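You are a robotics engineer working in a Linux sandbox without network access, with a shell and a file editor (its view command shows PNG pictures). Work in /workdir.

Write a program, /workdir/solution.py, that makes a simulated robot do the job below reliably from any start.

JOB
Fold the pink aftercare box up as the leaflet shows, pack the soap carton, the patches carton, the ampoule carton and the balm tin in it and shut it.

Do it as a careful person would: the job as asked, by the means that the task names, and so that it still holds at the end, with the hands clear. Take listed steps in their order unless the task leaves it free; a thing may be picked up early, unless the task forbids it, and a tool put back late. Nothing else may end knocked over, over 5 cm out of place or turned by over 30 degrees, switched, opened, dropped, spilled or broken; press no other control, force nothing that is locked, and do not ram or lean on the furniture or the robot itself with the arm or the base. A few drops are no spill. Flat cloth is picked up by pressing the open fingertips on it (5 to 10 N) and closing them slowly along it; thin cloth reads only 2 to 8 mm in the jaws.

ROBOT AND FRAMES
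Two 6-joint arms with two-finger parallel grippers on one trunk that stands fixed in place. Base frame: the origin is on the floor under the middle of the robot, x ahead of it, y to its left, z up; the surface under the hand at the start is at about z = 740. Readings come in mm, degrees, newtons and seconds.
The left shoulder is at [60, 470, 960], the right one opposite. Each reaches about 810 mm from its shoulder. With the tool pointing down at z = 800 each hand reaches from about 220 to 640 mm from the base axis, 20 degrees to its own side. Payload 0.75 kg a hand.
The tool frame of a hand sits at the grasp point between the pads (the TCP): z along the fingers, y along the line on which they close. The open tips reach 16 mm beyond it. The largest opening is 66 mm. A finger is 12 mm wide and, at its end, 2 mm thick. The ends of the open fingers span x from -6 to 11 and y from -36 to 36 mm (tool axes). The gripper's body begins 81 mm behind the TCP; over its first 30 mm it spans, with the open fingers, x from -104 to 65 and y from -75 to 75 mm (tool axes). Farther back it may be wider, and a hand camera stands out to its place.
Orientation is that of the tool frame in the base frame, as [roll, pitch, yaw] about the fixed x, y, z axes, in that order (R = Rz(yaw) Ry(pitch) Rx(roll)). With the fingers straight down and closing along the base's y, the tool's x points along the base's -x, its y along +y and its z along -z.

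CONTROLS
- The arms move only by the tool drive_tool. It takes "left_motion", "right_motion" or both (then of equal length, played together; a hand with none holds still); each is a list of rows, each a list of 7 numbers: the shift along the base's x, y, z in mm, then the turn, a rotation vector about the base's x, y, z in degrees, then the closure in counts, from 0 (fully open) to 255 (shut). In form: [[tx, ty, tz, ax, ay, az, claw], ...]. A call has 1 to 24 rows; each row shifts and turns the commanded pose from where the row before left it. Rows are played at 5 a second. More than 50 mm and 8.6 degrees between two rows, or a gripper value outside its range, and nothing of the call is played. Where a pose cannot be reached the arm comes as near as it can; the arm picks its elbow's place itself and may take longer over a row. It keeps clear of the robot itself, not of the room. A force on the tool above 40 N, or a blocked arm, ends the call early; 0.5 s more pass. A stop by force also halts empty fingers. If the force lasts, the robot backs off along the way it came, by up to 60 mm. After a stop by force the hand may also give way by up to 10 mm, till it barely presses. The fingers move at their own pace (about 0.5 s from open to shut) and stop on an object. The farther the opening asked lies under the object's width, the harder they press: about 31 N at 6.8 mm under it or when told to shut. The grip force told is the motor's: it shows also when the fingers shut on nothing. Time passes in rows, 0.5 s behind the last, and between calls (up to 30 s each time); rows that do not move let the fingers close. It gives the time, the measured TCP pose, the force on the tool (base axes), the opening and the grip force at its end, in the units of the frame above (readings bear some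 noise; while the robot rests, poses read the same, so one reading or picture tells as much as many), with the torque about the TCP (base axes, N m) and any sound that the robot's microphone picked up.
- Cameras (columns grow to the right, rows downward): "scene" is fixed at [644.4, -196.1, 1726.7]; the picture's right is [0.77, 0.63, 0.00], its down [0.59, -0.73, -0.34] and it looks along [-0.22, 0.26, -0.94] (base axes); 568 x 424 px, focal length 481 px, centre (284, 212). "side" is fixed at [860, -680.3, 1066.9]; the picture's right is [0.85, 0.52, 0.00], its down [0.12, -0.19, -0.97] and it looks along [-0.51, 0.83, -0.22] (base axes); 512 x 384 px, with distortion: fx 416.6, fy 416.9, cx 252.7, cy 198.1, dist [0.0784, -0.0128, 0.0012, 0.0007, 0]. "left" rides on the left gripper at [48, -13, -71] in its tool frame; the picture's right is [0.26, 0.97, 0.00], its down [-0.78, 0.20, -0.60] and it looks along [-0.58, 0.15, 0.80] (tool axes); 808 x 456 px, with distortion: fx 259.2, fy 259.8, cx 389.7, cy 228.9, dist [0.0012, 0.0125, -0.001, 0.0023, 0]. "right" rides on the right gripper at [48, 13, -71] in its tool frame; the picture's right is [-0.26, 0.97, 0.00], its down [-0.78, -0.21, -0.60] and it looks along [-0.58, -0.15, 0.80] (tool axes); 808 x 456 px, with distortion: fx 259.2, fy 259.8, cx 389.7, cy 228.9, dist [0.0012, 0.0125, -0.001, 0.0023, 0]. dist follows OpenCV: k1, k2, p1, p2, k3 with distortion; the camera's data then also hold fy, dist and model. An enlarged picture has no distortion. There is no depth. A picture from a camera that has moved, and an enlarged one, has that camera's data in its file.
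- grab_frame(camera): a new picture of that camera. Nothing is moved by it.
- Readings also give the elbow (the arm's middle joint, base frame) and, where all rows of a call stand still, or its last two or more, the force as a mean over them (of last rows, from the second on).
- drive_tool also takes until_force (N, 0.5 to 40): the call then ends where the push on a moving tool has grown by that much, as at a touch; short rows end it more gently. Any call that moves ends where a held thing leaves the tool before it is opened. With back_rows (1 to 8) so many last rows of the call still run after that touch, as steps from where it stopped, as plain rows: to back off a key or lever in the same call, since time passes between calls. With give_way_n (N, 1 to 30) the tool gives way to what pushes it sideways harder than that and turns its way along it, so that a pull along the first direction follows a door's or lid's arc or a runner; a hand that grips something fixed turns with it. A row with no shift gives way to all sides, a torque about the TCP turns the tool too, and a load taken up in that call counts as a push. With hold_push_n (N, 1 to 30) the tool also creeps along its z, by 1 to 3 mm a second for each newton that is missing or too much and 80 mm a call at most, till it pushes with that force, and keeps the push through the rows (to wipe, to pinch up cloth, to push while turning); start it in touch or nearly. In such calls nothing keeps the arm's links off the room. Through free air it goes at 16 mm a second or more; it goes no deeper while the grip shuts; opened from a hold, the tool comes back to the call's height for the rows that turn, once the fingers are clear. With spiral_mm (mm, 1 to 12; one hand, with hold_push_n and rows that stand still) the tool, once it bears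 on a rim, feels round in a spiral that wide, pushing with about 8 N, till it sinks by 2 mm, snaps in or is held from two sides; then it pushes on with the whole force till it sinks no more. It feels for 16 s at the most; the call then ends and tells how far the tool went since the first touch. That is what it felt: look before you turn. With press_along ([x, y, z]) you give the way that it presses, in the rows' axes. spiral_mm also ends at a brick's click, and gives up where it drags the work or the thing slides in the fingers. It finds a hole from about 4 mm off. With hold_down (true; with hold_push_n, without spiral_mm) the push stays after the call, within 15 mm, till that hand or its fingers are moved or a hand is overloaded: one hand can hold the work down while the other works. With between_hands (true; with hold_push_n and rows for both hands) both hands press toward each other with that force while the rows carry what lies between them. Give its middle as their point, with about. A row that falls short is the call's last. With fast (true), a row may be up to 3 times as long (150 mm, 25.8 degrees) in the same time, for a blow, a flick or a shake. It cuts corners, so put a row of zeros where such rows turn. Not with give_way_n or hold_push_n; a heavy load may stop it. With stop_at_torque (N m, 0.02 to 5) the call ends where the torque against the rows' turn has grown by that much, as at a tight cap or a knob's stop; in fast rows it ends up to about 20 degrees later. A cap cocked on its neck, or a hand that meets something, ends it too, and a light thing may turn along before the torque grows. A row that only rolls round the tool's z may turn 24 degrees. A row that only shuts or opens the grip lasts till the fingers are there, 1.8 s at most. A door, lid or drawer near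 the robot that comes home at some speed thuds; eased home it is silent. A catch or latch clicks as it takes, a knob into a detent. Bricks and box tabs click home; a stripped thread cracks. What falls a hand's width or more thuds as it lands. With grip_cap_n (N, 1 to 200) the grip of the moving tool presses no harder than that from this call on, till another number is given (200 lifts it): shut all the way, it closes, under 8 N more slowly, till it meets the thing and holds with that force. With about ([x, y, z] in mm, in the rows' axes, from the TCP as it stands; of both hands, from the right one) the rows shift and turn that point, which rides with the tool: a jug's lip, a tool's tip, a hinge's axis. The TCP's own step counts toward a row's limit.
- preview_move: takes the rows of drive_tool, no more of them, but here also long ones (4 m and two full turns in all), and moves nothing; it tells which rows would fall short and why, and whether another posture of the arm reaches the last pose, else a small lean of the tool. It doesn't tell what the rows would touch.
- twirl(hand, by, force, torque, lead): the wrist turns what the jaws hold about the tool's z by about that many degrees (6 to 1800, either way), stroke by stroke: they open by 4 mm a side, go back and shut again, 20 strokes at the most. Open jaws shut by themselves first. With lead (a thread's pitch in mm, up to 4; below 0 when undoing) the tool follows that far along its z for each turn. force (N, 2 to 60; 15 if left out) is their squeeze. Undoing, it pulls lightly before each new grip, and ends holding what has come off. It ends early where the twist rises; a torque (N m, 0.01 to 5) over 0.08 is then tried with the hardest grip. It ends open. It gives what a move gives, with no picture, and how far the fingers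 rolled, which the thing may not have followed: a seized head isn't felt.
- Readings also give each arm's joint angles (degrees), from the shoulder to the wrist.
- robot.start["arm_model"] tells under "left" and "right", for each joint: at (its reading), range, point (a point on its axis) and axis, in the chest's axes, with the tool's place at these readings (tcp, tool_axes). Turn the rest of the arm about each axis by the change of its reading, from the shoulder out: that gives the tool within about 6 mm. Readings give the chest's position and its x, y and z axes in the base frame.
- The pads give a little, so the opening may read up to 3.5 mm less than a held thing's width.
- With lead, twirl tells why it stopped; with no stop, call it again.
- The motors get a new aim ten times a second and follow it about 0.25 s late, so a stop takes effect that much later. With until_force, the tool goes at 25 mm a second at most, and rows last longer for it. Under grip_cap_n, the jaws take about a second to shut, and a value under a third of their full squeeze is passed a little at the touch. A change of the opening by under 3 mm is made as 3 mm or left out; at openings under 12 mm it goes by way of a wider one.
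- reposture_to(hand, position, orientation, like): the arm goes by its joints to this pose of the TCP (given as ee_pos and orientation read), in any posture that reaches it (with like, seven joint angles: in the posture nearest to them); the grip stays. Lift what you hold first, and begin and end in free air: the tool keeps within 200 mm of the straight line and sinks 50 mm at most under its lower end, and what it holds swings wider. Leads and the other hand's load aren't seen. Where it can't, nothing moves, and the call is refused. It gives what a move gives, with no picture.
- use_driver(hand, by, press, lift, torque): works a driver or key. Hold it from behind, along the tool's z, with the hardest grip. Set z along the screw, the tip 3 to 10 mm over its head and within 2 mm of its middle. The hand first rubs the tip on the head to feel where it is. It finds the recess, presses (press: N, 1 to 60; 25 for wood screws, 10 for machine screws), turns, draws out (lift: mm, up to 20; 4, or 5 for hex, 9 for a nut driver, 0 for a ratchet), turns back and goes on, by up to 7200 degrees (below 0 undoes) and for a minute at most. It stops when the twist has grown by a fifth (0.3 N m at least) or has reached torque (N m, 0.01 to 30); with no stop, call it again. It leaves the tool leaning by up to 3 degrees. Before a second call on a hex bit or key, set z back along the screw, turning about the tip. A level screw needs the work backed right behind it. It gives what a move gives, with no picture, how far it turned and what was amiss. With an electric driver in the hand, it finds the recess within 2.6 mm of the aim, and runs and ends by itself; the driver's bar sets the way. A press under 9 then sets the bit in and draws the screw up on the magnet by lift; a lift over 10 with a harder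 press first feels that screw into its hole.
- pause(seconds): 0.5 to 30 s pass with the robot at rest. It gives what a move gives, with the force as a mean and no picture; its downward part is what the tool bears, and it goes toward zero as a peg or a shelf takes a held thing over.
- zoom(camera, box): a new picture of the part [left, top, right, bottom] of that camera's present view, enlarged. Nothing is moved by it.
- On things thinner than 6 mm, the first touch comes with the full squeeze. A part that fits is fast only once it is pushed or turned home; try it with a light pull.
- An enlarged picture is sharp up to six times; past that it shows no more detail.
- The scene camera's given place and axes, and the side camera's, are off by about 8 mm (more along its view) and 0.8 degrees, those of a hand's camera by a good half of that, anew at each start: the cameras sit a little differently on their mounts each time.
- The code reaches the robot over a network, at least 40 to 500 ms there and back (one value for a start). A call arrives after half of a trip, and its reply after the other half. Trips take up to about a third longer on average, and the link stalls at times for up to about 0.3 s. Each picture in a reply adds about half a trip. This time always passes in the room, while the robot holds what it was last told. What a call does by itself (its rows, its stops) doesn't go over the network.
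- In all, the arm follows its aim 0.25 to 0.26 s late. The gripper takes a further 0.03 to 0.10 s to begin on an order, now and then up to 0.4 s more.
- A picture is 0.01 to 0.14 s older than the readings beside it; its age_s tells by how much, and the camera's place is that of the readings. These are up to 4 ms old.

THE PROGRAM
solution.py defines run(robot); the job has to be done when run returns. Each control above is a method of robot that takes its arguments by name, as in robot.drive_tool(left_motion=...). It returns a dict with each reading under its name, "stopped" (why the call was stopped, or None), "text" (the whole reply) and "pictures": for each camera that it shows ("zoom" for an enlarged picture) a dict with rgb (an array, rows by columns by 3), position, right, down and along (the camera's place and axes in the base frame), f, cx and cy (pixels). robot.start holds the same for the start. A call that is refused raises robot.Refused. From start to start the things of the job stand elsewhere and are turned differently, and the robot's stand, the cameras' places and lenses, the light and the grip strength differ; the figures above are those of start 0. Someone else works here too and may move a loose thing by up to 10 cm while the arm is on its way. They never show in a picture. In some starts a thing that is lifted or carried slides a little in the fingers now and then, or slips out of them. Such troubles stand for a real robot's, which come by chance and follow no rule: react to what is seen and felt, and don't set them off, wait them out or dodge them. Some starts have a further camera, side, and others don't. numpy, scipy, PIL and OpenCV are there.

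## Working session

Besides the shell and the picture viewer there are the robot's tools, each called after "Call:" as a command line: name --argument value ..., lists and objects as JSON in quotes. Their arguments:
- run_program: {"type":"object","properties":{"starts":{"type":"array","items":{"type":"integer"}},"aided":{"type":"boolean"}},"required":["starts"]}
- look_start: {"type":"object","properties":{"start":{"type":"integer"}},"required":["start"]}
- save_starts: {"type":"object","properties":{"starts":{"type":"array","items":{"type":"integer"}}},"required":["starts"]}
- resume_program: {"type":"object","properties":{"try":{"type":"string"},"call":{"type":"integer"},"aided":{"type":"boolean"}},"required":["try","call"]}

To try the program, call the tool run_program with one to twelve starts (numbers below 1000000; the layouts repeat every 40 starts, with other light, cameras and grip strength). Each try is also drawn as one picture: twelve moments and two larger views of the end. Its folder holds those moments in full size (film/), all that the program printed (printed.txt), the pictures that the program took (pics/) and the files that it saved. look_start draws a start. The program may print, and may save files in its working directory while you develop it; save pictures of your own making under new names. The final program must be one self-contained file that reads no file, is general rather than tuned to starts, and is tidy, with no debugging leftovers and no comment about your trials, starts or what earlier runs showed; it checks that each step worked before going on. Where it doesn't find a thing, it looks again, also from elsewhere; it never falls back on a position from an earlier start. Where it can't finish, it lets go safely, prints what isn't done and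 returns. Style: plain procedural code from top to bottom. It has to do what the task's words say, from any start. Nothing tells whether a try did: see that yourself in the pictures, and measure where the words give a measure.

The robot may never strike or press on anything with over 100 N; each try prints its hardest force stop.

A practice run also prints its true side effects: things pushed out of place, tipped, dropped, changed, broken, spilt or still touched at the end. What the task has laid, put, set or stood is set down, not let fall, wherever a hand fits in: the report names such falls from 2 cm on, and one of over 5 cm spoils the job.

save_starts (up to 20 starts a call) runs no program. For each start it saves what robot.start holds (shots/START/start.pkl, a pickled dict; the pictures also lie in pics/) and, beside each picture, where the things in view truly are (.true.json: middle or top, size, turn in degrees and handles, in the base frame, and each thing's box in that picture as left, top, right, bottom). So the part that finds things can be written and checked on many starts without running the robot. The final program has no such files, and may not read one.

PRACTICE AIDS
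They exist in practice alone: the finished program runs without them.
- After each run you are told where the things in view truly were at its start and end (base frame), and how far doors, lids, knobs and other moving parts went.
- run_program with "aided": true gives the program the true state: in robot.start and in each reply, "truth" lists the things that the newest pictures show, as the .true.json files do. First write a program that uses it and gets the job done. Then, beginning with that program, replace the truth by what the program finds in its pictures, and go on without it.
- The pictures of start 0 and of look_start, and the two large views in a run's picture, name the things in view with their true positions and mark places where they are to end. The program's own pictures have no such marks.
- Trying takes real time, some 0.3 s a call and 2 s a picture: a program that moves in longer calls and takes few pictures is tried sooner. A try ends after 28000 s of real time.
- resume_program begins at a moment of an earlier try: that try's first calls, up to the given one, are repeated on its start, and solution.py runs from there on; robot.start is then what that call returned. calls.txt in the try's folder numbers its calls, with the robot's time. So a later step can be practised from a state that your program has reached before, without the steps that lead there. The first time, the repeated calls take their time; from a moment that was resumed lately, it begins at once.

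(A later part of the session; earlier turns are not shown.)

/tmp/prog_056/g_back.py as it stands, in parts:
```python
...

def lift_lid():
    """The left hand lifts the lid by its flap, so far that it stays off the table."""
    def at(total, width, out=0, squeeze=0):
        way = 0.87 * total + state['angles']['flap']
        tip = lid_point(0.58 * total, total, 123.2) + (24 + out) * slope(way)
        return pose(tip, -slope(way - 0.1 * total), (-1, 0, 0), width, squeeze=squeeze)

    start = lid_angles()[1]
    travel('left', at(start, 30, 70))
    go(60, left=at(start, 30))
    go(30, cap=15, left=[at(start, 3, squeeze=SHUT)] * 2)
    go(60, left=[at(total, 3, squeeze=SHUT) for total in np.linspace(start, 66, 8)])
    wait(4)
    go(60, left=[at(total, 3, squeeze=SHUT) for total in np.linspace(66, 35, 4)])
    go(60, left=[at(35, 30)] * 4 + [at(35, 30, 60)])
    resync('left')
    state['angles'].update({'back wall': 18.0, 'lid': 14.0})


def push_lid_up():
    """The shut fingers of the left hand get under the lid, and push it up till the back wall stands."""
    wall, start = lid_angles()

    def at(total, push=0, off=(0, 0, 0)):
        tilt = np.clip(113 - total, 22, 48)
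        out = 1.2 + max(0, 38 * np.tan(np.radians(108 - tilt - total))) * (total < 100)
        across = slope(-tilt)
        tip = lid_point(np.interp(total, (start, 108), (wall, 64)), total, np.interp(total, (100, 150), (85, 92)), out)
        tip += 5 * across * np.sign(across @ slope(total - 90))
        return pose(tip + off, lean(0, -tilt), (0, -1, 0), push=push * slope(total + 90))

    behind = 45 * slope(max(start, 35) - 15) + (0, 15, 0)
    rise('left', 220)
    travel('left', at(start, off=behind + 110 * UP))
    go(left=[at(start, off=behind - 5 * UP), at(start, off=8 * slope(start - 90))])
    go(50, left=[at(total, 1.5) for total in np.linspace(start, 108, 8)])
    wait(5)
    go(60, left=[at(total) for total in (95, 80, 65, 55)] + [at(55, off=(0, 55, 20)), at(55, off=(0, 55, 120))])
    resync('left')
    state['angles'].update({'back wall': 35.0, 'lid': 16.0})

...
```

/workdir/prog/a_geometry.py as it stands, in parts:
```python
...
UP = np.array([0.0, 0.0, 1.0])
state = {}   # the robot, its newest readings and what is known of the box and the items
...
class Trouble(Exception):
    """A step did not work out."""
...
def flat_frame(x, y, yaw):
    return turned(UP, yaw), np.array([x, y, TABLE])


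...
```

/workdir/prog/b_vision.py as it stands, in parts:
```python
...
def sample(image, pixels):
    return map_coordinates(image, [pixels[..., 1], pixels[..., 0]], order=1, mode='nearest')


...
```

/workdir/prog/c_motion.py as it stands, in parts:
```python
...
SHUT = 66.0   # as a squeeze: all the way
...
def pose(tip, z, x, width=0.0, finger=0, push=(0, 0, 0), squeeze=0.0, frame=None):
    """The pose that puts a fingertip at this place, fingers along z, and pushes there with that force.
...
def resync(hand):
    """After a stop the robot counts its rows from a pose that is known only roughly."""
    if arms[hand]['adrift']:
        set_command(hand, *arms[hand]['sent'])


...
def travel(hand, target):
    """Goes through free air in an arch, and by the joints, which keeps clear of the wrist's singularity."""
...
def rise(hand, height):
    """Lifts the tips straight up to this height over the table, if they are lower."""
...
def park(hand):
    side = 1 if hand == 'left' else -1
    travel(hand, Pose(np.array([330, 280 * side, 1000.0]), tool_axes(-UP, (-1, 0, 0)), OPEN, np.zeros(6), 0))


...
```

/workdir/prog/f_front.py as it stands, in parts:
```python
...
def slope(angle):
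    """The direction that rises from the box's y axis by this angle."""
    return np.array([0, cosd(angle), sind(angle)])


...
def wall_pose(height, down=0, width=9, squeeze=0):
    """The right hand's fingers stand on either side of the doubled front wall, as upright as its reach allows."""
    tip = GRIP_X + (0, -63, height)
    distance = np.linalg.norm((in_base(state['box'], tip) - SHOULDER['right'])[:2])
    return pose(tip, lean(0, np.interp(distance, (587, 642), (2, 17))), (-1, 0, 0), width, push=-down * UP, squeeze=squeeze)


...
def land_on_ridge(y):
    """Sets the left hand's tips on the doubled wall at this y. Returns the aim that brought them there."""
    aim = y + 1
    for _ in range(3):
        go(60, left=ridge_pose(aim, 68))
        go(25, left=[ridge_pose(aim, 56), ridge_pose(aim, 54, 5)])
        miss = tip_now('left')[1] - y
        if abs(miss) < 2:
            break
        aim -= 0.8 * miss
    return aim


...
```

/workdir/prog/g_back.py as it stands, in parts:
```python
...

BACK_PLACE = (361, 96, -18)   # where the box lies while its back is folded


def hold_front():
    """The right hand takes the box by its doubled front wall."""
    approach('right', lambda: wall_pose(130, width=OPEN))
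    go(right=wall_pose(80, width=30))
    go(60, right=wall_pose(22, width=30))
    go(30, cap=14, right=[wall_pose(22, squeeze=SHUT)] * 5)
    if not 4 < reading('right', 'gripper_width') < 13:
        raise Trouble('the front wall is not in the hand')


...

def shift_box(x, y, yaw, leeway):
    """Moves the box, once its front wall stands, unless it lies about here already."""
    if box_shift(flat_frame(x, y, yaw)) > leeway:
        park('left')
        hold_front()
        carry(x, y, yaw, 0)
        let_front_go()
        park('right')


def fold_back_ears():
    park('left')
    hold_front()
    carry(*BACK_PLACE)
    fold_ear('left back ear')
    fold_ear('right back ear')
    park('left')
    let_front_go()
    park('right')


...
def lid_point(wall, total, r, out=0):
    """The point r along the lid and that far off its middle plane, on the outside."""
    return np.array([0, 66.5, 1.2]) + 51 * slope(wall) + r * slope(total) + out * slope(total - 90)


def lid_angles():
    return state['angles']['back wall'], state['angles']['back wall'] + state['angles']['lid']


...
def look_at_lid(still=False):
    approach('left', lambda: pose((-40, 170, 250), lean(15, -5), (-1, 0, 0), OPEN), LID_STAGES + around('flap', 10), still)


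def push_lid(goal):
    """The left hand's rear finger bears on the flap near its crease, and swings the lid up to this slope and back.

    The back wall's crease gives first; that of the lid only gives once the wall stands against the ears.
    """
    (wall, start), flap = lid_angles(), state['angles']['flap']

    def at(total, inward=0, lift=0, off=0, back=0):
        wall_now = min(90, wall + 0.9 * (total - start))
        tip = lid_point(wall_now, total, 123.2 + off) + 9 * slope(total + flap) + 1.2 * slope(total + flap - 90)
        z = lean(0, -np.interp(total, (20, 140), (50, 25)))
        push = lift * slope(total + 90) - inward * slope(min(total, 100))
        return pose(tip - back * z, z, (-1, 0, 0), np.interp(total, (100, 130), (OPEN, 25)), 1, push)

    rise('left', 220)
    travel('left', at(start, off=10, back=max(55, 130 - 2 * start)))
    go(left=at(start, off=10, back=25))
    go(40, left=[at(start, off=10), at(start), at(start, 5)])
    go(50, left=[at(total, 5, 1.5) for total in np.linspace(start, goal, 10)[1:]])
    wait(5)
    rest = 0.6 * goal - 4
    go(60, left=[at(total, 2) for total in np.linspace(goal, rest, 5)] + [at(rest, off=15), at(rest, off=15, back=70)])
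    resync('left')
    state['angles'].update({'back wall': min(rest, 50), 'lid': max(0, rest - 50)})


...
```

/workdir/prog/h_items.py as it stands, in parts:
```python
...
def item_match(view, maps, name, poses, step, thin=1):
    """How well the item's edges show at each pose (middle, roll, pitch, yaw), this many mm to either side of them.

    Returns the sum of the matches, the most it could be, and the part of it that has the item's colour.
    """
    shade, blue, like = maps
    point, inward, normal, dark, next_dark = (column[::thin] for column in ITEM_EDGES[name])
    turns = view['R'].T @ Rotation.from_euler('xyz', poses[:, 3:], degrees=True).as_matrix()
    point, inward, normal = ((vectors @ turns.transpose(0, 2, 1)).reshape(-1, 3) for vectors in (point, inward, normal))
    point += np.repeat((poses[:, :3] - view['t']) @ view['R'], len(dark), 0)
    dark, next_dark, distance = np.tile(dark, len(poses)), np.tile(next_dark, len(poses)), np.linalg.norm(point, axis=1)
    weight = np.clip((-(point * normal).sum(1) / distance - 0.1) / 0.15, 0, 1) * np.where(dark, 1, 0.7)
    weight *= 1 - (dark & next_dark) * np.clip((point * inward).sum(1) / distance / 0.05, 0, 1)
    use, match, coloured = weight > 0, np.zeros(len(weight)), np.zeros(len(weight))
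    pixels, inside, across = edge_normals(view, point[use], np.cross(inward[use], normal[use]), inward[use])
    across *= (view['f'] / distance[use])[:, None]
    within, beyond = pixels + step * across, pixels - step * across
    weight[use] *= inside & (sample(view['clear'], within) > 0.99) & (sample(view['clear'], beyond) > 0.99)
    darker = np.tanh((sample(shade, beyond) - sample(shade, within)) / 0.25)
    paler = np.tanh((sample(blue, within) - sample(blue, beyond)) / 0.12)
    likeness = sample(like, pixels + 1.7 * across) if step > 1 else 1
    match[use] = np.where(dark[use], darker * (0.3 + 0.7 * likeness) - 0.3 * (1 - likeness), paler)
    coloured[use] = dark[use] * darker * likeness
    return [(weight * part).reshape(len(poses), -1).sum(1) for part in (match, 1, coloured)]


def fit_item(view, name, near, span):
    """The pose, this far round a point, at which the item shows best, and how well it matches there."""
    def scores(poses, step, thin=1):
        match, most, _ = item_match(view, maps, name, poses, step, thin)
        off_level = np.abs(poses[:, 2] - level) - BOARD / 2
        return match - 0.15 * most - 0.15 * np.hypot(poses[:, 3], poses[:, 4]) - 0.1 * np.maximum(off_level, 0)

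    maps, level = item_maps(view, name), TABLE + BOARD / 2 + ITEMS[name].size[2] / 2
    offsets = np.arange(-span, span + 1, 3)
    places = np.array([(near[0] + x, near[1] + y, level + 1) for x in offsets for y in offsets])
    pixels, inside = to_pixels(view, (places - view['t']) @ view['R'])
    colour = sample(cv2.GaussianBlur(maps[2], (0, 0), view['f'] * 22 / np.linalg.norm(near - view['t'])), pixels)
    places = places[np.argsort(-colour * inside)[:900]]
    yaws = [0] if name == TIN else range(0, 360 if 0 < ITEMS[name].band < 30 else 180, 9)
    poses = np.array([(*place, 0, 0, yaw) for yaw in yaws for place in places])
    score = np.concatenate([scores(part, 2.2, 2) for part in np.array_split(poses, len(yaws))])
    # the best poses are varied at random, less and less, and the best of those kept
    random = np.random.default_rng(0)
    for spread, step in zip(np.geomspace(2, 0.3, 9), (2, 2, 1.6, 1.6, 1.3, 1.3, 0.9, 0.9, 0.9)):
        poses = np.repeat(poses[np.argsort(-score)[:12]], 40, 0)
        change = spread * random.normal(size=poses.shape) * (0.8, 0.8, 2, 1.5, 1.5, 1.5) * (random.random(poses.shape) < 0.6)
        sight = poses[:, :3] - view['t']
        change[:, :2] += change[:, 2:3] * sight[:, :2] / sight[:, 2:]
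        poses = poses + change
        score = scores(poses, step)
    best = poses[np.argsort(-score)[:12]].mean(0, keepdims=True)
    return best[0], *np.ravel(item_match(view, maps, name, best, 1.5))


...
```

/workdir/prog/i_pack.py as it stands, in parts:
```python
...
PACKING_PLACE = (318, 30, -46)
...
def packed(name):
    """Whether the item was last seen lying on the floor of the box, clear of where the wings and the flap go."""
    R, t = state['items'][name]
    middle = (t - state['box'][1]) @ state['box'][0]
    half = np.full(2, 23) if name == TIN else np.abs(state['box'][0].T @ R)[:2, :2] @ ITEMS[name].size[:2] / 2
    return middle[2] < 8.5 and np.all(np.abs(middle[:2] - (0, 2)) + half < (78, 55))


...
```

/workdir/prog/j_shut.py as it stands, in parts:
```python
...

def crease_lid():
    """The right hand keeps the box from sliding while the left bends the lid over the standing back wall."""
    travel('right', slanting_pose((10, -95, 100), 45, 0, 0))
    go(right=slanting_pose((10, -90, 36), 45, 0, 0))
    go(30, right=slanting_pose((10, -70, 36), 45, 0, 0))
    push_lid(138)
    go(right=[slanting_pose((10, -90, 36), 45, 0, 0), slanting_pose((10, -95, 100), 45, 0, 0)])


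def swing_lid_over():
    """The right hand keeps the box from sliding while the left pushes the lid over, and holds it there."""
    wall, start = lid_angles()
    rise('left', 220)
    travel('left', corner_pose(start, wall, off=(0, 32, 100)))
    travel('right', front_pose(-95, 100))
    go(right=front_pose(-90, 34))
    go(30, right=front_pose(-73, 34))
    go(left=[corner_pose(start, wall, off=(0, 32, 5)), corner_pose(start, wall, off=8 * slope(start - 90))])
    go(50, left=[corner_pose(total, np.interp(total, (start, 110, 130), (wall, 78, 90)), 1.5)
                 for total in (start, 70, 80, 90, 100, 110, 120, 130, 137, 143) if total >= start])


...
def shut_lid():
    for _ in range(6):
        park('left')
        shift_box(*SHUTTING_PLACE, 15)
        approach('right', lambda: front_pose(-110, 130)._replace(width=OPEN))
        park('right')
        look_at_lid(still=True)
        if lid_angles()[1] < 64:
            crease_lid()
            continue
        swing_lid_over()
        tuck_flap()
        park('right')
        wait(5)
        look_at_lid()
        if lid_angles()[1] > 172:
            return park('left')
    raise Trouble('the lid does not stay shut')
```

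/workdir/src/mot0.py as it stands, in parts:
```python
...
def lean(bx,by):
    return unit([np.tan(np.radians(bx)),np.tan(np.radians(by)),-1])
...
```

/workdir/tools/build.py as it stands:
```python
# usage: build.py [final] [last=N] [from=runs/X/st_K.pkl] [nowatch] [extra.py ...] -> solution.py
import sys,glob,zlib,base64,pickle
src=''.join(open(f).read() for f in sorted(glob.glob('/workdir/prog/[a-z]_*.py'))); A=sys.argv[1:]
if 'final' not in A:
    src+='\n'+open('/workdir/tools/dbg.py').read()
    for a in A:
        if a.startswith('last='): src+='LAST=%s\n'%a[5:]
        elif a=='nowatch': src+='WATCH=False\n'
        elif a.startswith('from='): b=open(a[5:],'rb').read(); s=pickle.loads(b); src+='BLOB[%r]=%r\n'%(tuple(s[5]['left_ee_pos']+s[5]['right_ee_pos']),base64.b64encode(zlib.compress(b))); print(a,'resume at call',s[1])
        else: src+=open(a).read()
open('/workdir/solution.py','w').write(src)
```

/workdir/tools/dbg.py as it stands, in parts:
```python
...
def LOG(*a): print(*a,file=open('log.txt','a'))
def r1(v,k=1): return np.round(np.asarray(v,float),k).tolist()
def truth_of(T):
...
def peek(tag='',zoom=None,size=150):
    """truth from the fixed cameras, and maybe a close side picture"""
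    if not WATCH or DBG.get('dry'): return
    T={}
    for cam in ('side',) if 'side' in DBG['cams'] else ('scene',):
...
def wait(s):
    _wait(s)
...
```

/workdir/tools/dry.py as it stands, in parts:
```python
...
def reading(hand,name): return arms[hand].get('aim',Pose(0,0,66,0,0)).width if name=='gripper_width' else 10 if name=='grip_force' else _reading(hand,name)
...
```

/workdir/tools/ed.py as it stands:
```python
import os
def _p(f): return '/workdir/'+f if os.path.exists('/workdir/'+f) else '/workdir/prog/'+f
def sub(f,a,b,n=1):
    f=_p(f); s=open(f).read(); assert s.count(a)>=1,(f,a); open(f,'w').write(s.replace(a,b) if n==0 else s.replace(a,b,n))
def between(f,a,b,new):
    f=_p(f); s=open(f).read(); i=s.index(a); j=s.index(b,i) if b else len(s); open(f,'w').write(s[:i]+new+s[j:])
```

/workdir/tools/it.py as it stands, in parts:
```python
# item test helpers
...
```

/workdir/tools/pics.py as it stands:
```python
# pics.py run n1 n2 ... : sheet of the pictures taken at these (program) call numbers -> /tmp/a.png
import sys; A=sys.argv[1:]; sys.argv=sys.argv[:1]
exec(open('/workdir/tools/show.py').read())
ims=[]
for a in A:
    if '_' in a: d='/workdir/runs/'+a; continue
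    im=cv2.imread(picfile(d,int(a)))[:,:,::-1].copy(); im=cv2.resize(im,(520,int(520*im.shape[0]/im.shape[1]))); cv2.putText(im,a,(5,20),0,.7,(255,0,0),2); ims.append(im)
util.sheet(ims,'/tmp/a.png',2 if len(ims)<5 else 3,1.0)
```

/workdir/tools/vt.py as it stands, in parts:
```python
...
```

View /workdir/runs/070_start19/film.png

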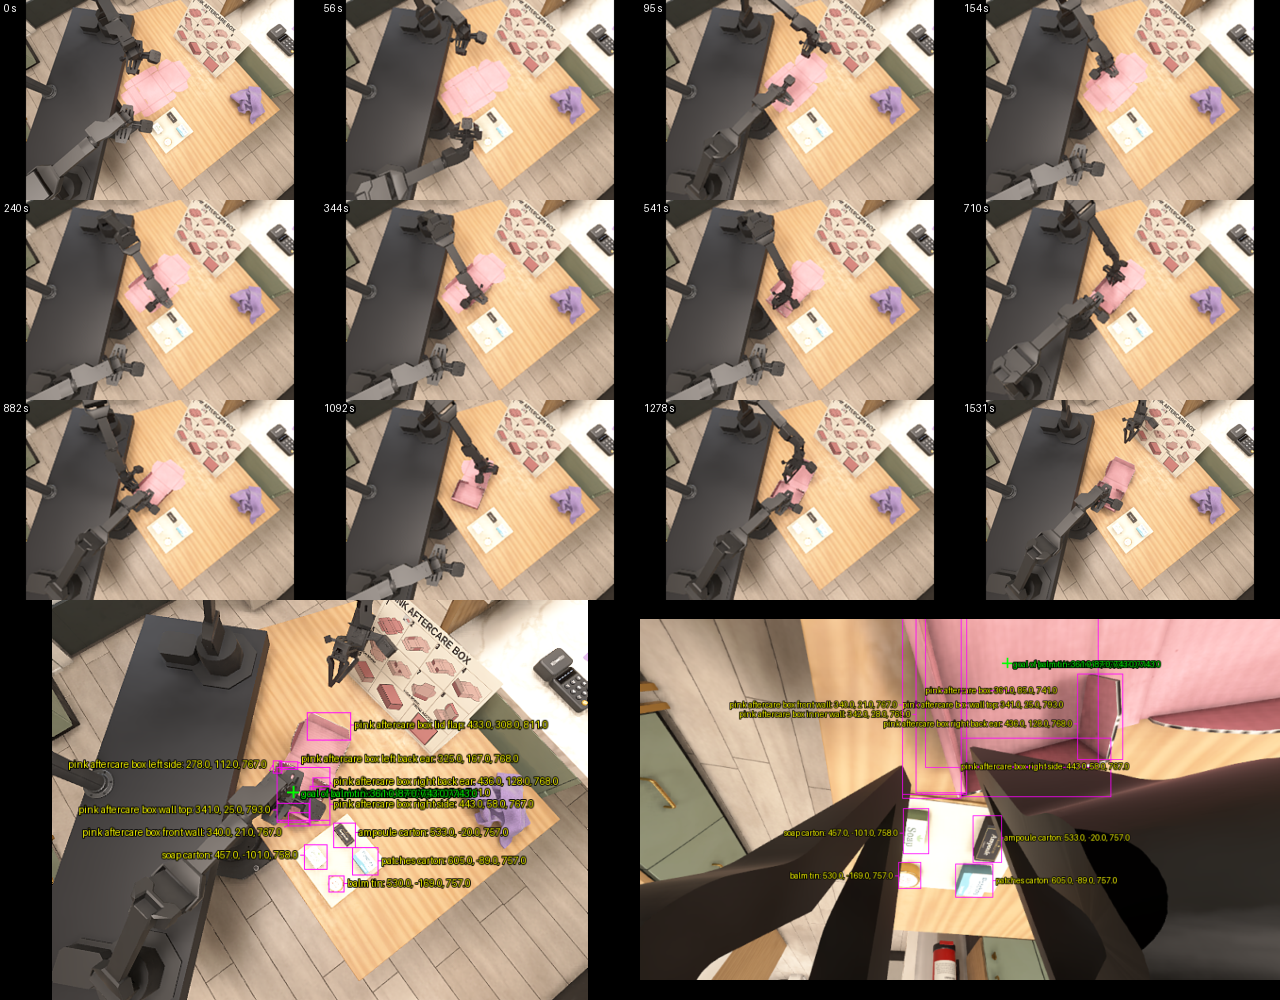

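```bash
cd /workdir
cat > /tmp/e.py <<'E'
exec(open('/workdir/tools/ed.py').read())
open('/workdir/exp/push_lid_old.txt','w').write(open('/workdir/prog/g_back.py').read()+open('/workdir/prog/j_shut.py').read())
between('g_back.py','def push_lid(goal)',None,'''def lift_lid():
    """The left hand lifts the lid by its flap, so far that it stays off the table."""
    def at(total, width, out=0, squeeze=0):
        way = 0.87 * total + state['angles']['flap']
        tip = lid_point(0.58 * total, total, 123.2) + (24 + out) * slope(way)
        return pose(tip, -slope(way - 0.1 * total), (-1, 0, 0), width, squeeze=squeeze)

    start = lid_angles()[1]
    travel('left', at(start, 30, 70))
    go(60, left=at(start, 30))
    go(30, cap=15, left=[at(start, 3, squeeze=SHUT)] * 2)
    go(60, left=[at(total, 3, squeeze=SHUT) for total in np.linspace(start, 72, 8)])
    wait(5)
    go(60, left=[at(total, 3, squeeze=SHUT) for total in np.linspace(72, 35, 4)])
    go(60, left=[at(35, 30)] * 4 + [at(35, 30, 60)])
    resync('left')
    state['angles'].update({'back wall': 24.0, 'lid': 4.0})


def push_lid_up():
    """The shut fingers of the left hand get under the lid, and push it up till the back wall stands."""
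    wall, start = lid_angles()

    def at(total, push=0, off=(0, 0, 0)):
        tilt = np.clip(113 - total, 22, 48)
        out = 1.2 + max(0, 38 * np.tan(np.radians(108 - tilt - total))) * (total < 100)
        across = slope(-tilt)
        tip = lid_point(np.interp(total, (start, 104), (wall, 88)), total, 85, out)
        tip += 5 * across * np.sign(across @ slope(total - 90))
        return pose(tip + off, lean(0, -tilt), (0, -1, 0), push=push * slope(total + 90))

    behind = 45 * slope(max(start, 35) - 15) + (0, 15, 0)
    rise('left', 220)
    travel('left', at(start, off=behind + 110 * UP))
    go(left=[at(start, off=behind - 5 * UP), at(start, off=8 * slope(start - 90))])
    go(50, left=[at(total, 1.5) for total in np.linspace(start, 104, 8)])
    wait(2)
    go(60, left=[at(total) for total in (90, 75, 60, 50)] + [at(50, off=(0, 55, 20)), at(50, off=(0, 55, 120))])
    resync('left')
    state['angles'].update({'back wall': 48.0, 'lid': 4.0})


def raise_back():
    """Folds the back wall up, which springs back half way, and slides the box to where it is packed."""
    park('left')
    hold_front()
    carry(*BACK_PLACE, 12)
    for _ in range(6):
        look_at_lid()
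        total = lid_angles()[1]
        if total > 38:
            park('left')
            carry(*PACKING_PLACE)
            return let_front_go()
        if total < 19:
            lift_lid()
        else:
            push_lid_up()
    raise Trouble('the back wall does not come up')
''')
between('g_back.py',"    go(60, right=wall_pose(22, width=30))",'def shift_box','''    go(60, right=wall_pose(HOLD, width=30))
    go(30, cap=14, right=[wall_pose(HOLD, squeeze=SHUT)] * 5)
    if not 4 < reading('right', 'gripper_width') < 13:
        raise Trouble('the front wall is not in the hand')


def carry(x, y, yaw, down=2):
    """Slides the held box to this place, and holds it down there with that force."""
    go(30, right=wall_pose(HOLD, 2, squeeze=SHUT))
    state['box'] = flat_frame(x, y, yaw)
    go(40, right=[wall_pose(HOLD, 2, squeeze=SHUT), wall_pose(HOLD, down, squeeze=SHUT)])


def let_front_go():
    go(30, right=wall_pose(HOLD, 2, squeeze=SHUT))
    go(60, right=[wall_pose(HOLD, width=30)] * 4 + [wall_pose(85, width=30)])
    resync('right')


''')
sub('g_back.py',"is folded\n\n\ndef hold_front","is folded\nHOLD = 15                     # the height at which the right hand holds the front wall\n\n\ndef hold_front")
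sub('g_back.py','carry(x, y, yaw, 0)','carry(x, y, yaw)')
sub('g_back.py',"    carry(*BACK_PLACE)\n","    carry(*BACK_PLACE, 12)\n")
between('j_shut.py','def crease_lid','def swing_lid_over','')
between('j_shut.py','        if lid_angles()[1] < 64','        swing_lid_over()','')
sub('j_shut.py','(start, 70, 80','(start, 60, 70, 80')
sub('j_shut.py','range(6)','range(3)')
sub('tools/dbg.py',"def r1(v,k=1): return np.round(np.asarray(v,float),k).tolist()","def r1(v,k=1): return str(np.round(np.asarray(v,float),k).tolist()).replace(' ','').replace('.0,',',').replace('.0]',']')")
E
python /tmp/e.py; cat > exp/peekshut.py <<'E'
TRIES=1
_go=go
def go(speed=120,cap=None,**paths):
    f=sys._getframe(1).f_code.co_name
    if f=='swing_lid_over' and speed==50:
        P=paths['left']
        for i in range(0,len(P),3): _go(speed,cap,left=P[i:i+3]); peek(f,(0,20,70),170)
        return
    _go(speed,cap,**paths)
    if f=='tuck_flap': peek(f,(0,-20,60),130)
E
python tools/dry.py | tail -7| cut -c1-900; python tools/build.py from=runs/069_start19/st_9.pkl exp/peekshut.py
```

```text
pack the patches carton 540 rake<f<bring_nearer r lim1=3
   move_aside balm tin ampoule carton 100
   rake ampoule carton 100
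pack the ampoule carton 588 rake<f<bring_nearer r lim1=4
pack the balm tin 608 set_down<put_in_box<pack r plat=14
shut the lid 648 swing_lid_over<shut_lid l body=2 | tuck_flap<shut_lid l body=1
calls 648
from=runs/069_start19/st_9.pkl resume at call 618
```

Call:
resume_program --try "069_start19" --call 618 --aided true

```text
start 19: the program crashed; ended at 1241 s after 0 calls; force stops 0; side effects: none; picture: runs/071_start19/film.png
truly, at the start (base frame, mm): pink aftercare box middle [367.0, 133.0, 741.0], turned -46.0 degrees; soap carton middle [457.0, -101.0, 758.0], turned -43.0 degrees; pink aftercare box inside top [368.0, 134.0, 743.0], turned -46.0 degrees; patches carton middle [605.0, -89.0, 757.0], turned -43.0 degrees; ampoule carton middle [533.0, -20.0, 757.0], turned -43.0 degrees; balm tin middle [530.0, -169.0, 757.0], turned -43.0 degrees; pink aftercare box right front ear middle [377.0, -12.0, 741.0], turned to -0.0 degrees (shut 90.0, open 0.0); pink aftercare box left side middle [290.0, 214.0, 741.0], turned to -0.0 degrees (shut 90.0, open 0.0); pink aftercare box front wall middle [300.0, 69.0, 741.0], turned to -0.0 degrees (shut 90.0, open 0.0); pink aftercare box left front ear middle [223.0, 150.0, 741.0], turned to -0.0 degrees (shut 90.0, open 0.0); pink aftercare box wall top middle [279.0, 49.0, 741.0], turned to -0.0 degrees (shut 90.0, open 0.0); pink aftercare box back wall middle [434.0, 196.0, 741.0], turned to -0.0 degrees (shut 90.0, open 0.0); pink aftercare box left back ear middle [357.0, 277.0, 741.0], turned to 0.0 degrees (shut 90.0, open 0.0); pink aftercare box inner wall middle [259.0, 30.0, 741.0], turned to -0.0 degrees (shut 90.0, open 0.0); pink aftercare box right side middle [444.0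, 52.0, 741.0], turned to -0.0 degrees (shut 90.0, open 0.0); aftercare board middle [531.0, -95.0, 744.0], turned -43.0 degrees
truly, at the end (base frame, mm): pink aftercare box middle [375.0, 94.0, 742.0], turned -12.0 degrees; soap carton middle [457.0, -101.0, 758.0], turned -43.0 degrees; pink aftercare box inside top [375.0, 96.0, 743.0], turned -12.0 degrees; patches carton middle [605.0, -89.0, 757.0], turned -43.0 degrees; ampoule carton middle [533.0, -20.0, 757.0], turned -43.0 degrees; balm tin middle [530.0, -169.0, 757.0], turned -43.0 degrees; pink aftercare box lid flap middle [428.0, 341.0, 759.0], turned to 55.8 degrees (shut 90.0, open 0.0); pink aftercare box lid middle [413.0, 269.0, 741.0], turned to 0.0 degrees (shut 90.0, open 0.0); pink aftercare box left lid wing middle [332.0, 290.0, 760.0], turned to 86.4 degrees (shut 90.0, open 0.0); pink aftercare box right lid wing middle [495.0, 254.0, 760.0], turned to 83.5 degrees (shut 90.0, open 0.0); pink aftercare box back wall middle [394.0, 184.0, 742.0], turned to -0.0 degrees (shut 90.0, open 0.0); pink aftercare box left back ear middle [331.0, 172.0, 768.0], turned to 82.7 degrees (shut 90.0, open 0.0); pink aftercare box right back ear middle [445.0, 144.0, 768.0], turned to 88.6 degrees (shut 90.0, open 0.0); pink aftercare box left side middle [290.0, 112.0, 767.0], turned to 88.8 degrees (shut 90.0, open 0.0); pink aftercare box right side middle [460.0, 76.0, 767.0], turned to 88.9 degrees (shut 90.0, open 0.0); pink aftercare box wall top middle [361.0, 32.0, 793.0], turned to 80.5 degrees (shut 90.0, open 0.0)
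truly, parts that move: pink aftercare box right front ear turns from 90 (shut) to 0 (open) degrees: -0 at the start, -0 to -0 on the way, -0 at the end; pink aftercare box left side turns from 90 (shut) to 0 (open) degrees: -0 at the start, -0 to 88.8 on the way, 88.8 at the end; pink aftercare box front wall turns from 90 (shut) to 0 (open) degrees: -0 at the start, -0 to -0 on the way, -0 at the end; pink aftercare box left front ear turns from 90 (shut) to 0 (open) degrees: -0 at the start, -0 to -0 on the way, -0 at the end; pink aftercare box wall top turns from 90 (shut) to 0 (open) degrees: -0 at the start, -0 to 80.5 on the way, 80.5 at the end; pink aftercare box back wall turns from 90 (shut) to 0 (open) degrees: -0 at the start, -0 to -0 on the way, -0 at the end; pink aftercare box left back ear turns from 90 (shut) to 0 (open) degrees: 0 at the start, 0 to 82.7 on the way, 82.7 at the end; pink aftercare box inner wall turns from 90 (shut) to 0 (open) degrees: -0 at the start, -0 to -0 on the way, -0 at the end
Traceback (most recent call last):
  File "solution.py", line 2093, in <module>
    for n_ in ('pick_up','rake','move_aside','swing_lid_over','tuck_flap','shut_on_edge','catch_edge','bend_panel','slide_blank','roll_front','press_tabs_home','push_lid','land_on_ridge'): logged(n_)
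                                                                                                                                                                                             ~~~~~~^^^^
  File "solution.py", line 2078, in logged
    g=globals()[name]
      ~~~~~~~~~^^^^^^
KeyError: 'push_lid'
```

```bash
cd /workdir; cut -c1-150 runs/071*/log.txt
```

```text
cut: 'runs/071*/log.txt': No such file or directory
```

```bash
cd /workdir && sed -i "s/'push_lid','land_on_ridge'/'lift_lid','push_lid_up','land_on_ridge'/" tools/dbg.py && echo "exec(compile(src,'solution.py','exec'),{})" >> tools/build.py && python tools/build.py from=runs/069_start19/st_9.pkl exp/peekshut.py
```

```text
from=runs/069_start19/st_9.pkl resume at call 618
```

Call:
resume_program --try "069_start19" --call 618 --aided true

```text
start 19: the program ran to its end; ended at 1605 s after 211 calls; force stops 0; side effects: none; picture: runs/072_start19/film.png
truly, at the start (base frame, mm): pink aftercare box middle [367.0, 133.0, 741.0], turned -46.0 degrees; soap carton middle [457.0, -101.0, 758.0], turned -43.0 degrees; pink aftercare box inside top [368.0, 134.0, 743.0], turned -46.0 degrees; patches carton middle [605.0, -89.0, 757.0], turned -43.0 degrees; ampoule carton middle [533.0, -20.0, 757.0], turned -43.0 degrees; balm tin middle [530.0, -169.0, 757.0], turned -43.0 degrees; pink aftercare box right front ear middle [377.0, -12.0, 741.0], turned to -0.0 degrees (shut 90.0, open 0.0); pink aftercare box left side middle [290.0, 214.0, 741.0], turned to -0.0 degrees (shut 90.0, open 0.0); pink aftercare box front wall middle [300.0, 69.0, 741.0], turned to -0.0 degrees (shut 90.0, open 0.0); pink aftercare box left front ear middle [223.0, 150.0, 741.0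], turned to -0.0 degrees (shut 90.0, open 0.0); pink aftercare box wall top middle [279.0, 49.0, 741.0], turned to -0.0 degrees (shut 90.0, open 0.0); pink aftercare box back wall middle [434.0, 196.0, 741.0], turned to -0.0 degrees (shut 90.0, open 0.0); pink aftercare box left back ear middle [357.0, 277.0, 741.0], turned to 0.0 degrees (shut 90.0, open 0.0); pink aftercare box inner wall middle [259.0, 30.0, 741.0], turned to -0.0 degrees (shut 90.0, open 0.0); pink aftercare box right side middle [444.0, 52.0, 741.0], turned to -0.0 degrees (shut 90.0, open 0.0); aftercare board middle [531.0, -95.0, 744.0], turned -43.0 degrees
truly, at the end (base frame, mm): pink aftercare box middle [316.0, 19.0, 741.0], turned -48.0 degrees; soap carton middle [309.0, 62.0, 753.0], turned -47.0 degrees; pink aftercare box inside top [317.0, 21.0, 743.0], turned -48.0 degrees; patches carton middle [367.0, 15.0, 752.0], turned -46.0 degrees; ampoule carton middle [328.0, -22.0, 752.0], turned -46.0 degrees; balm tin middle [564.0, -129.0, 757.0], turned -43.0 degrees; pink aftercare box wall top middle [269.0, -23.0, 793.0], turned to 79.2 degrees (shut 90.0, open 0.0); pink aftercare box inner wall middle [272.0, -21.0, 769.0], turned to 99.8 degrees (shut 90.0, open 0.0); pink aftercare box front wall middle [267.0, -26.0, 767.0], turned to 89.5 degrees (shut 90.0, open 0.0); pink aftercare box left side middle [257.0, 84.0, 767.0], turned to 88.8 degrees (shut 90.0, open 0.0); pink aftercare box right side middle [375.0, -45.0, 767.0], turned to 88.8 degrees (shut 90.0, open 0.0); pink aftercare box left lid wing middle [364.0, 175.0, 832.0], turned to 86.3 degrees (shut 90.0, open 0.0); pink aftercare box lid flap middle [459.0, 150.0, 879.0], turned to 53.3 degrees (shut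 90.0, open 0.0); pink aftercare box left back ear middle [325.0, 107.0, 768.0], turned to 84.8 degrees (shut 90.0, open 0.0); pink aftercare box right back ear middle [403.0, 19.0, 768.0], turned to 88.6 degrees (shut 90.0, open 0.0); pink aftercare box back wall middle [380.0, 78.0, 758.0], turned to 39.5 degrees (shut 90.0, open 0.0)
truly, parts that move: pink aftercare box right front ear turns from 90 (shut) to 0 (open) degrees: -0 at the start, -0 to 89.7 on the way, 89.6 at the end; pink aftercare box left side turns from 90 (shut) to 0 (open) degrees: -0 at the start, -0 to 88.8 on the way, 88.8 at the end; pink aftercare box front wall turns from 90 (shut) to 0 (open) degrees: -0 at the start, -0 to 90.1 on the way, 89.5 at the end; pink aftercare box left front ear turns from 90 (shut) to 0 (open) degrees: -0 at the start, -0 to 89.6 on the way, 89.6 at the end; pink aftercare box wall top turns from 90 (shut) to 0 (open) degrees: -0 at the start, -0 to 80.6 on the way, 79.2 at the end; pink aftercare box back wall turns from 90 (shut) to 0 (open) degrees: -0 at the start, -0.7 to 90 on the way, 39.5 at the end; pink aftercare box left back ear turns from 90 (shut) to 0 (open) degrees: 0 at the start, 0 to 85.2 on the way, 84.8 at the end; pink aftercare box inner wall turns from 90 (shut) to 0 (open) degrees: -0 at the start, -0 to 99.8 on the way, 99.8 at the end
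Could not pack the ampoule carton: the ampoule carton is not to be seen
```

```bash
cd /workdir; cut -c1-150 runs/072*/log.txt
```

```text
STEP 9 fold the back wall up call 618 t 1241
 look 624 hold_front r   97/0.98/1.3 [374,96,-12] err [-1,2,0] nudge 0.1 
 look 632 raise_back l  direct 183/0.94/1.1 [369,97,-16] err [4,6,2] nudge 0.1 bw=-1(-1) lid=1(-0) fl=57(nan)
   ~ lift_lid 638 fl47 iw100 fw90 wt81 rfe90 lid16 rs89 lw86 rw84 ls89 [366,90,-19,0]
   lift_lid 640 ->  
 look 643 raise_back l   179/0.92/0.8 [368,96,-17] err [3,6,2] nudge 0.1 bw=21(23) lid=7(nan) fl=53(53)
   ~ push_lid_up 649 iw100 fw90 wt81 lid11 fl53 rs89 lw86 rw84 bw90 ls89 [365,90,-19,2]
   push_lid_up 651 ->  
 look 654 raise_back l   160/0.73/1.1 [369,95,-18] err [4,5,1] nudge 0.1 bw=42(42) lid=5(nan) fl=61(53)
STEP 10 find the items call 659 t 1331
 item 664 find_item soap  24/35/12 in box [189,10,7] err [-1,2,-1,0] 
 item 667 see_item soap  27/35/15 in box [189,10,7] err [-1,3,-1,-0] 
 item 670 find_item patc  13/38/7 in box [286,130,4] err [5,3,-4,-4] 
 item 673 see_item patc  14/42/10 in box [283,123,9] err [-1,1,1,-0] 
 item 676 find_item ampo  9/23/10 in box [183,122,6] err [-0,3,-2,-0] 
 item 679 see_item ampo  13/26/13 in box [183,120,7] err [-1,2,-0,-0] 
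 item 682 find_item balm  20/39/4 in box [290,16,5] err [1,2,-3,0] 
 item 685 see_item balm  23/39/7 in box [289,15,7] err [-0,2,-1,0] 
STEP 11 pack the soap carton call 685 t 1368
 item 688 see_item soap  27/35/15 in box [188,11,7] err [-0,3,-1,0] 
 item 691 pick_up soap  12/19/0 in box [187,11,9] err [-1,4,1,-1] 
   pick_up 693 soap carton -> True 
 look 697 put_in_box r   66/0.73/1.1 [319,27,-46] err [-1,3,-0] nudge 0.1 
 item 704 pack soap  14/17/0 in box [-36,23,1] err [-0,2,-2,2] 
STEP 12 pack the patches carton call 704 t 1396
 item 708 see_item patc  15/42/11 in box [281,127,5] err [0,2,-3,-1] 
 item 711 see_item balm  23/39/7 in box [286,17,7] err [-0,2,-1,0] 
 item 714 pick_up balm  23/37/8 in box [287,17,6] err [0,2,-2,0] 
   pick_up 716 balm tin -> True 
   move_aside 721 balm tin patches carton 65 -> True 
 item 724 see_item patc  14/42/10 in box [281,126,6] err [-0,2,-2,-0] 
 item 727 rake patc  19/42/13 in box [281,125,9] err [-1,1,1,0] 
   rake 732 patches carton 65 ->  
 item 736 see_item patc  15/38/10 in box [281,67,7] err [-1,2,-1,0] 
 item 739 pick_up patc  12/20/3 in box [281,68,6] err [-0,2,-2,-0] 
   pick_up 741 patches carton -> True 
 look 745 put_in_box r   74/0.71/1.0 [319,28,-46] err [-1,3,0] nudge 0.1 
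 item 752 pack patc  9/20/1 in box [41,22,-1] err [-0,3,-4,-1] 
STEP 13 pack the ampoule carton call 752 t 1480
 item 756 see_item ampo  12/26/13 in box [181,121,7] err [-1,3,-0,-0] 
 item 759 see_item balm  21/39/5 in box [184,10,7] err [-2,2,-1,0] 
 item 762 pick_up balm  22/37/7 in box [184,10,7] err [-1,3,-1,0] 
   pick_up 764 balm tin -> True 
   move_aside 769 balm tin ampoule carton 75 -> True 
 item 773 see_item ampo  13/26/14 in box [181,121,7] err [-1,3,-1,-1] 
 item 776 rake ampo  12/26/13 in box [181,121,7] err [-1,2,-0,0] 
   rake 781 ampoule carton 75 ->  
 item 785 see_item ampo  13/26/14 in box [185,52,7] err [-1,2,-1,0] 
 item 788 pick_up ampo  13/22/14 in box [185,50,-3] err [-2,1,-11,-0] 
   pick_up 790 ampoule carton -> True 
 look 794 put_in_box r   57/0.92/1.1 [319,28,-46] err [-1,3,0] nudge 0.2 
 item 801 pack ampo FAILED 2/10/3 in box [41,-8,9] err [13,14,6,37] 
 item 805 see_item ampo FAILED 3/12/5 in box [-32,2,15] err [-30,74,13,-2] 
 item 808 see_item ampo FAILED 1/11/2 in box [-35,11,11] err [-25,82,8,-8] 
 item 811 find_item ampo FAILED -1/5/0 in box [61,13,7] err [43,15,5,-52] 
 item 814 find_item ampo FAILED 5/20/7 in box [-29,-24,14] err [-47,53,11,-0] 
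 item 817 find_item ampo FAILED 4/12/4 in box [571,59,3] err [431,-320,1,0] 
 item 820 find_item ampo FAILED -1/3/0 in box [36,271,5] err [211,213,2,-51] 
 item 823 find_item ampo FAILED 0/4/1 in box [21,20,5] err [20,48,2,-9] 
 item 826 find_item ampo FAILED 3/9/4 in box [53,-46,1] err [-5,-21,-2,88] 
PRINT 826 Could not pack the ampoule carton: the ampoule carton is not to be seen
GAVE UP
```

```bash
cd /workdir && python tools/pics.py 072_start19 801 805 752 788; cp /tmp/a.png /tmp/b.png; python tools/show.py 072_start19 654 697 745 794
```

```text
Traceback (most recent call last):
  File "/workdir/tools/show.py", line 29, in <module>
    ok,v,fit,err,line=replay(d,L[int(a)]); print(line); ims.append(draw(v,fit))
                      ~~~~~~^^^^^^^^^^^^^
  File "/workdir/tools/show.py", line 19, in replay
    try: ok=look(h,G,rec['still'])
            ~~~~^^^^^^^^^^^^^^^^^^
  File "<string>", line 140, in look
  File "<string>", line 196, in wait
  File "<string>", line 33, in note
KeyError: 'stopped'
```

View /tmp/b.png

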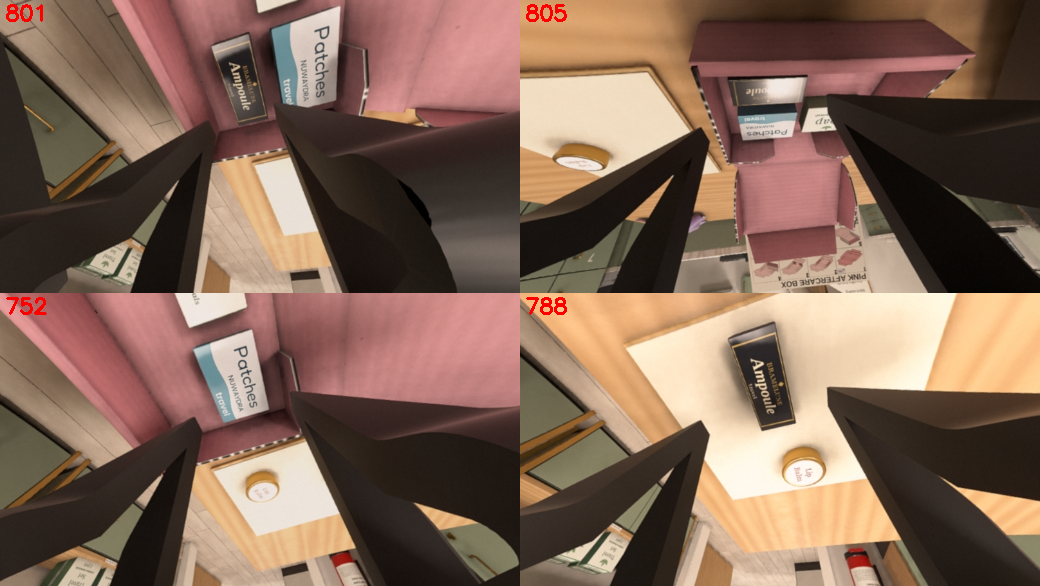

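View /tmp/a.png

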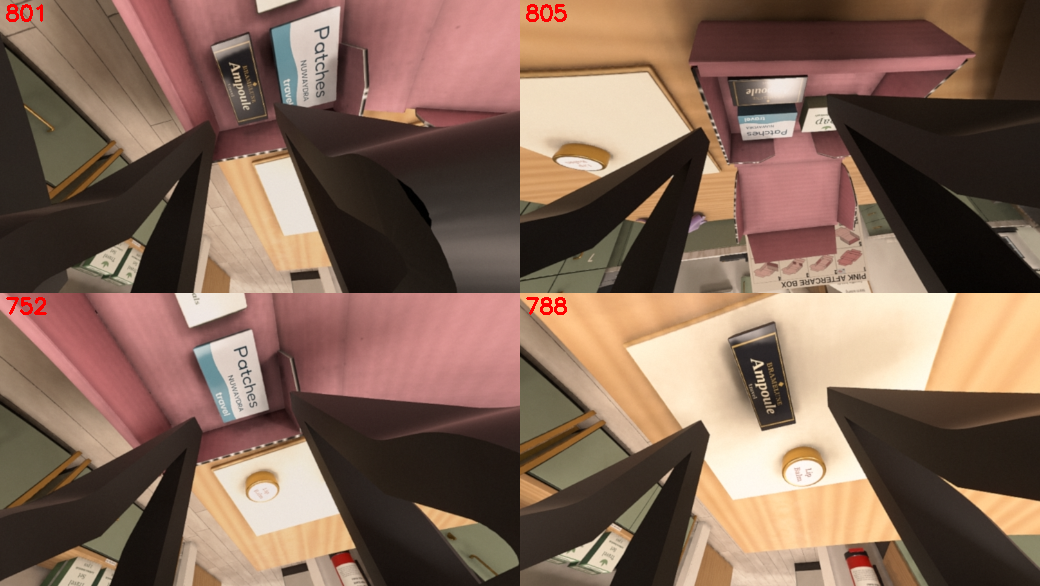

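```bash
cd /workdir && cat > /tmp/e.py <<'E'
exec(open('/workdir/tools/ed.py').read())
sub('h_items.py','''    coloured[use] = dark[use]''','''    # within the box, whatever is not pink is an item
    boxed = np.repeat(np.all(np.abs((poses[:, :3] - state['box'][1]) @ state['box'][0])[:, :2] < (70, 50), 1), len(dark) // len(poses))
    on_pink = np.clip((sample(view['pink'], beyond) - sample(view['pink'], within) - 0.08) / 0.2, 0, 1) * boxed[use]
    match[use] += on_pink * (1 - match[use])
    coloured[use] = dark[use]''')
sub('h_items.py','''    places = places[np.argsort(-colour * inside)[:900]]
''','''    for other, (_, t) in state['items'].items():
        if other != name and span > 6:
            colour -= np.linalg.norm((places - t)[:, :2], axis=1) < 22
    places = places[np.argsort(-colour * inside)[:900]]
''')
E
python /tmp/e.py; cat tools/showi.py; sed -n 1,22p tools/show.py
```

```text
exec(open('/workdir/tools/it.py').read())
def overlay(v,name,fits,size=90):
    px=to_pixels(v,(fits[0][0]+10*UP-v['t'])@v['R'])[0]; x0,y0=(px-size).astype(int); k=3
    M=np.array([[k,0,-k*x0+1],[0,k,-k*y0+1]],float); im=cv2.warpAffine(v['rgb'],M,(2*size*k,2*size*k),flags=cv2.INTER_CUBIC)
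    for (p,yaw),c in zip(fits,((255,0,0),(0,0,255))):
        P,I,N,_,_=ITEM_EDGES[name]; Rz=turned(UP,yaw); S=P@Rz.T+p-v['t']; vis=(S*(N@Rz.T)).sum(1)<0
        for q in to_pixels(v,S[vis]@v['R'])[0]: cv2.circle(im,tuple(np.round(M@[*q,1]).astype(int).tolist()),2,c,-1)
    return im
ims=[]
for a in ARGS[1:]:
    s,n,key=a.split(':'); d,r=[(d,r) for d,r in records(ARGS[0]+'*_start'+s) if r['n']==int(n)][0]; v=item_view(d,r); name=[k for k in ITEMS if k.startswith(key)][0]; t=r['truth'][name.split()[0]]
    off=np.array(json.loads([l for l in open(d+'/log.txt') if l.startswith('off ')][0][4:])) if 'off' not in r else r['off']
    c=np.r_[t['centre'][:2]+off,t['centre'][2]-ITEMS[name].size[2]/2]; p,yaw,m,most=fit_item(v,name,c,r.get('span',12 if 'hover' in r['tag'] else 60)); print(a,(p-c).round(1),round(yaw-t['yaw']),round(m),round(most))
    ims.append(overlay(v,name,[(p,yaw),(c,t['yaw'])],70))
util.sheet(ims,'/tmp/a.png',4,1.0)
# show.py run_dir n1 n2 ... : replays looks offline with the present vision code -> /tmp/a.png
exec(open('/workdir/tools/vt.py').read())
SHORT={n:''.join(w[0] for w in n.split()) for n in NAMES[1:]}; SHORT.update(lid='lid',flap='fl')
def picfile(d,n):
    calls=[int(l.split()[0]) for l in open(d+'/calls.txt') if l.split()[-1] in('grab_frame','zoom')]
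    files=sorted((f for f in glob.glob(d+'/pics/*.png') if '/000_' not in f),key=lambda f:int(f.split('/')[-1].split('_')[0]))
    return files[calls.index(n)-len(calls)]
def replay(d,rec):
    h=rec['hand']; pic=util.load(picfile(d,rec['n'])); got={}
    class Rb:
        def grab_frame(s,camera): return {'pictures':{camera:pic}}
        def pause(s,seconds): return {**rec['readings'],'text':''}
    state.update(clicks=0,robot=Rb(),readings=rec['readings'],box=rec['box'],angles=dict(rec['angles']),estimate=rec['estimate'].copy(),covariance=rec['covariance'].copy(),calibrated=rec['calibrated'])
    arms['right']=dict(holds=None); arms[h]=dict(model=rec['model'],mount=rec['mount'],holds=None); g=globals(); sb=g['see_box']
    def spy(view,*a): got['view']=view; got.setdefault('fits',[]).append(sb(view,*a)); return got['fits'][-1]
    g['see_box']=spy; G=rec['doubt']
    if isinstance(G,dict): G=[x for k,s in G.items() for x in around(k,s)]
    rec['doubt']={k:1 for x in G for k in x}
    try: ok=look(h,G,rec['still'])
    finally: g['see_box']=sb
    fit=got['fits'][-1 if ok else 0]; T=rec['truth']; b=T.get('box'); A=fit['angles']
    err=np.array([*(state['box'][1][:2]-b['centre'][:2]),yaw_of(state['box'][0])-b['yaw']]) if b and ok else np.zeros(3)
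```

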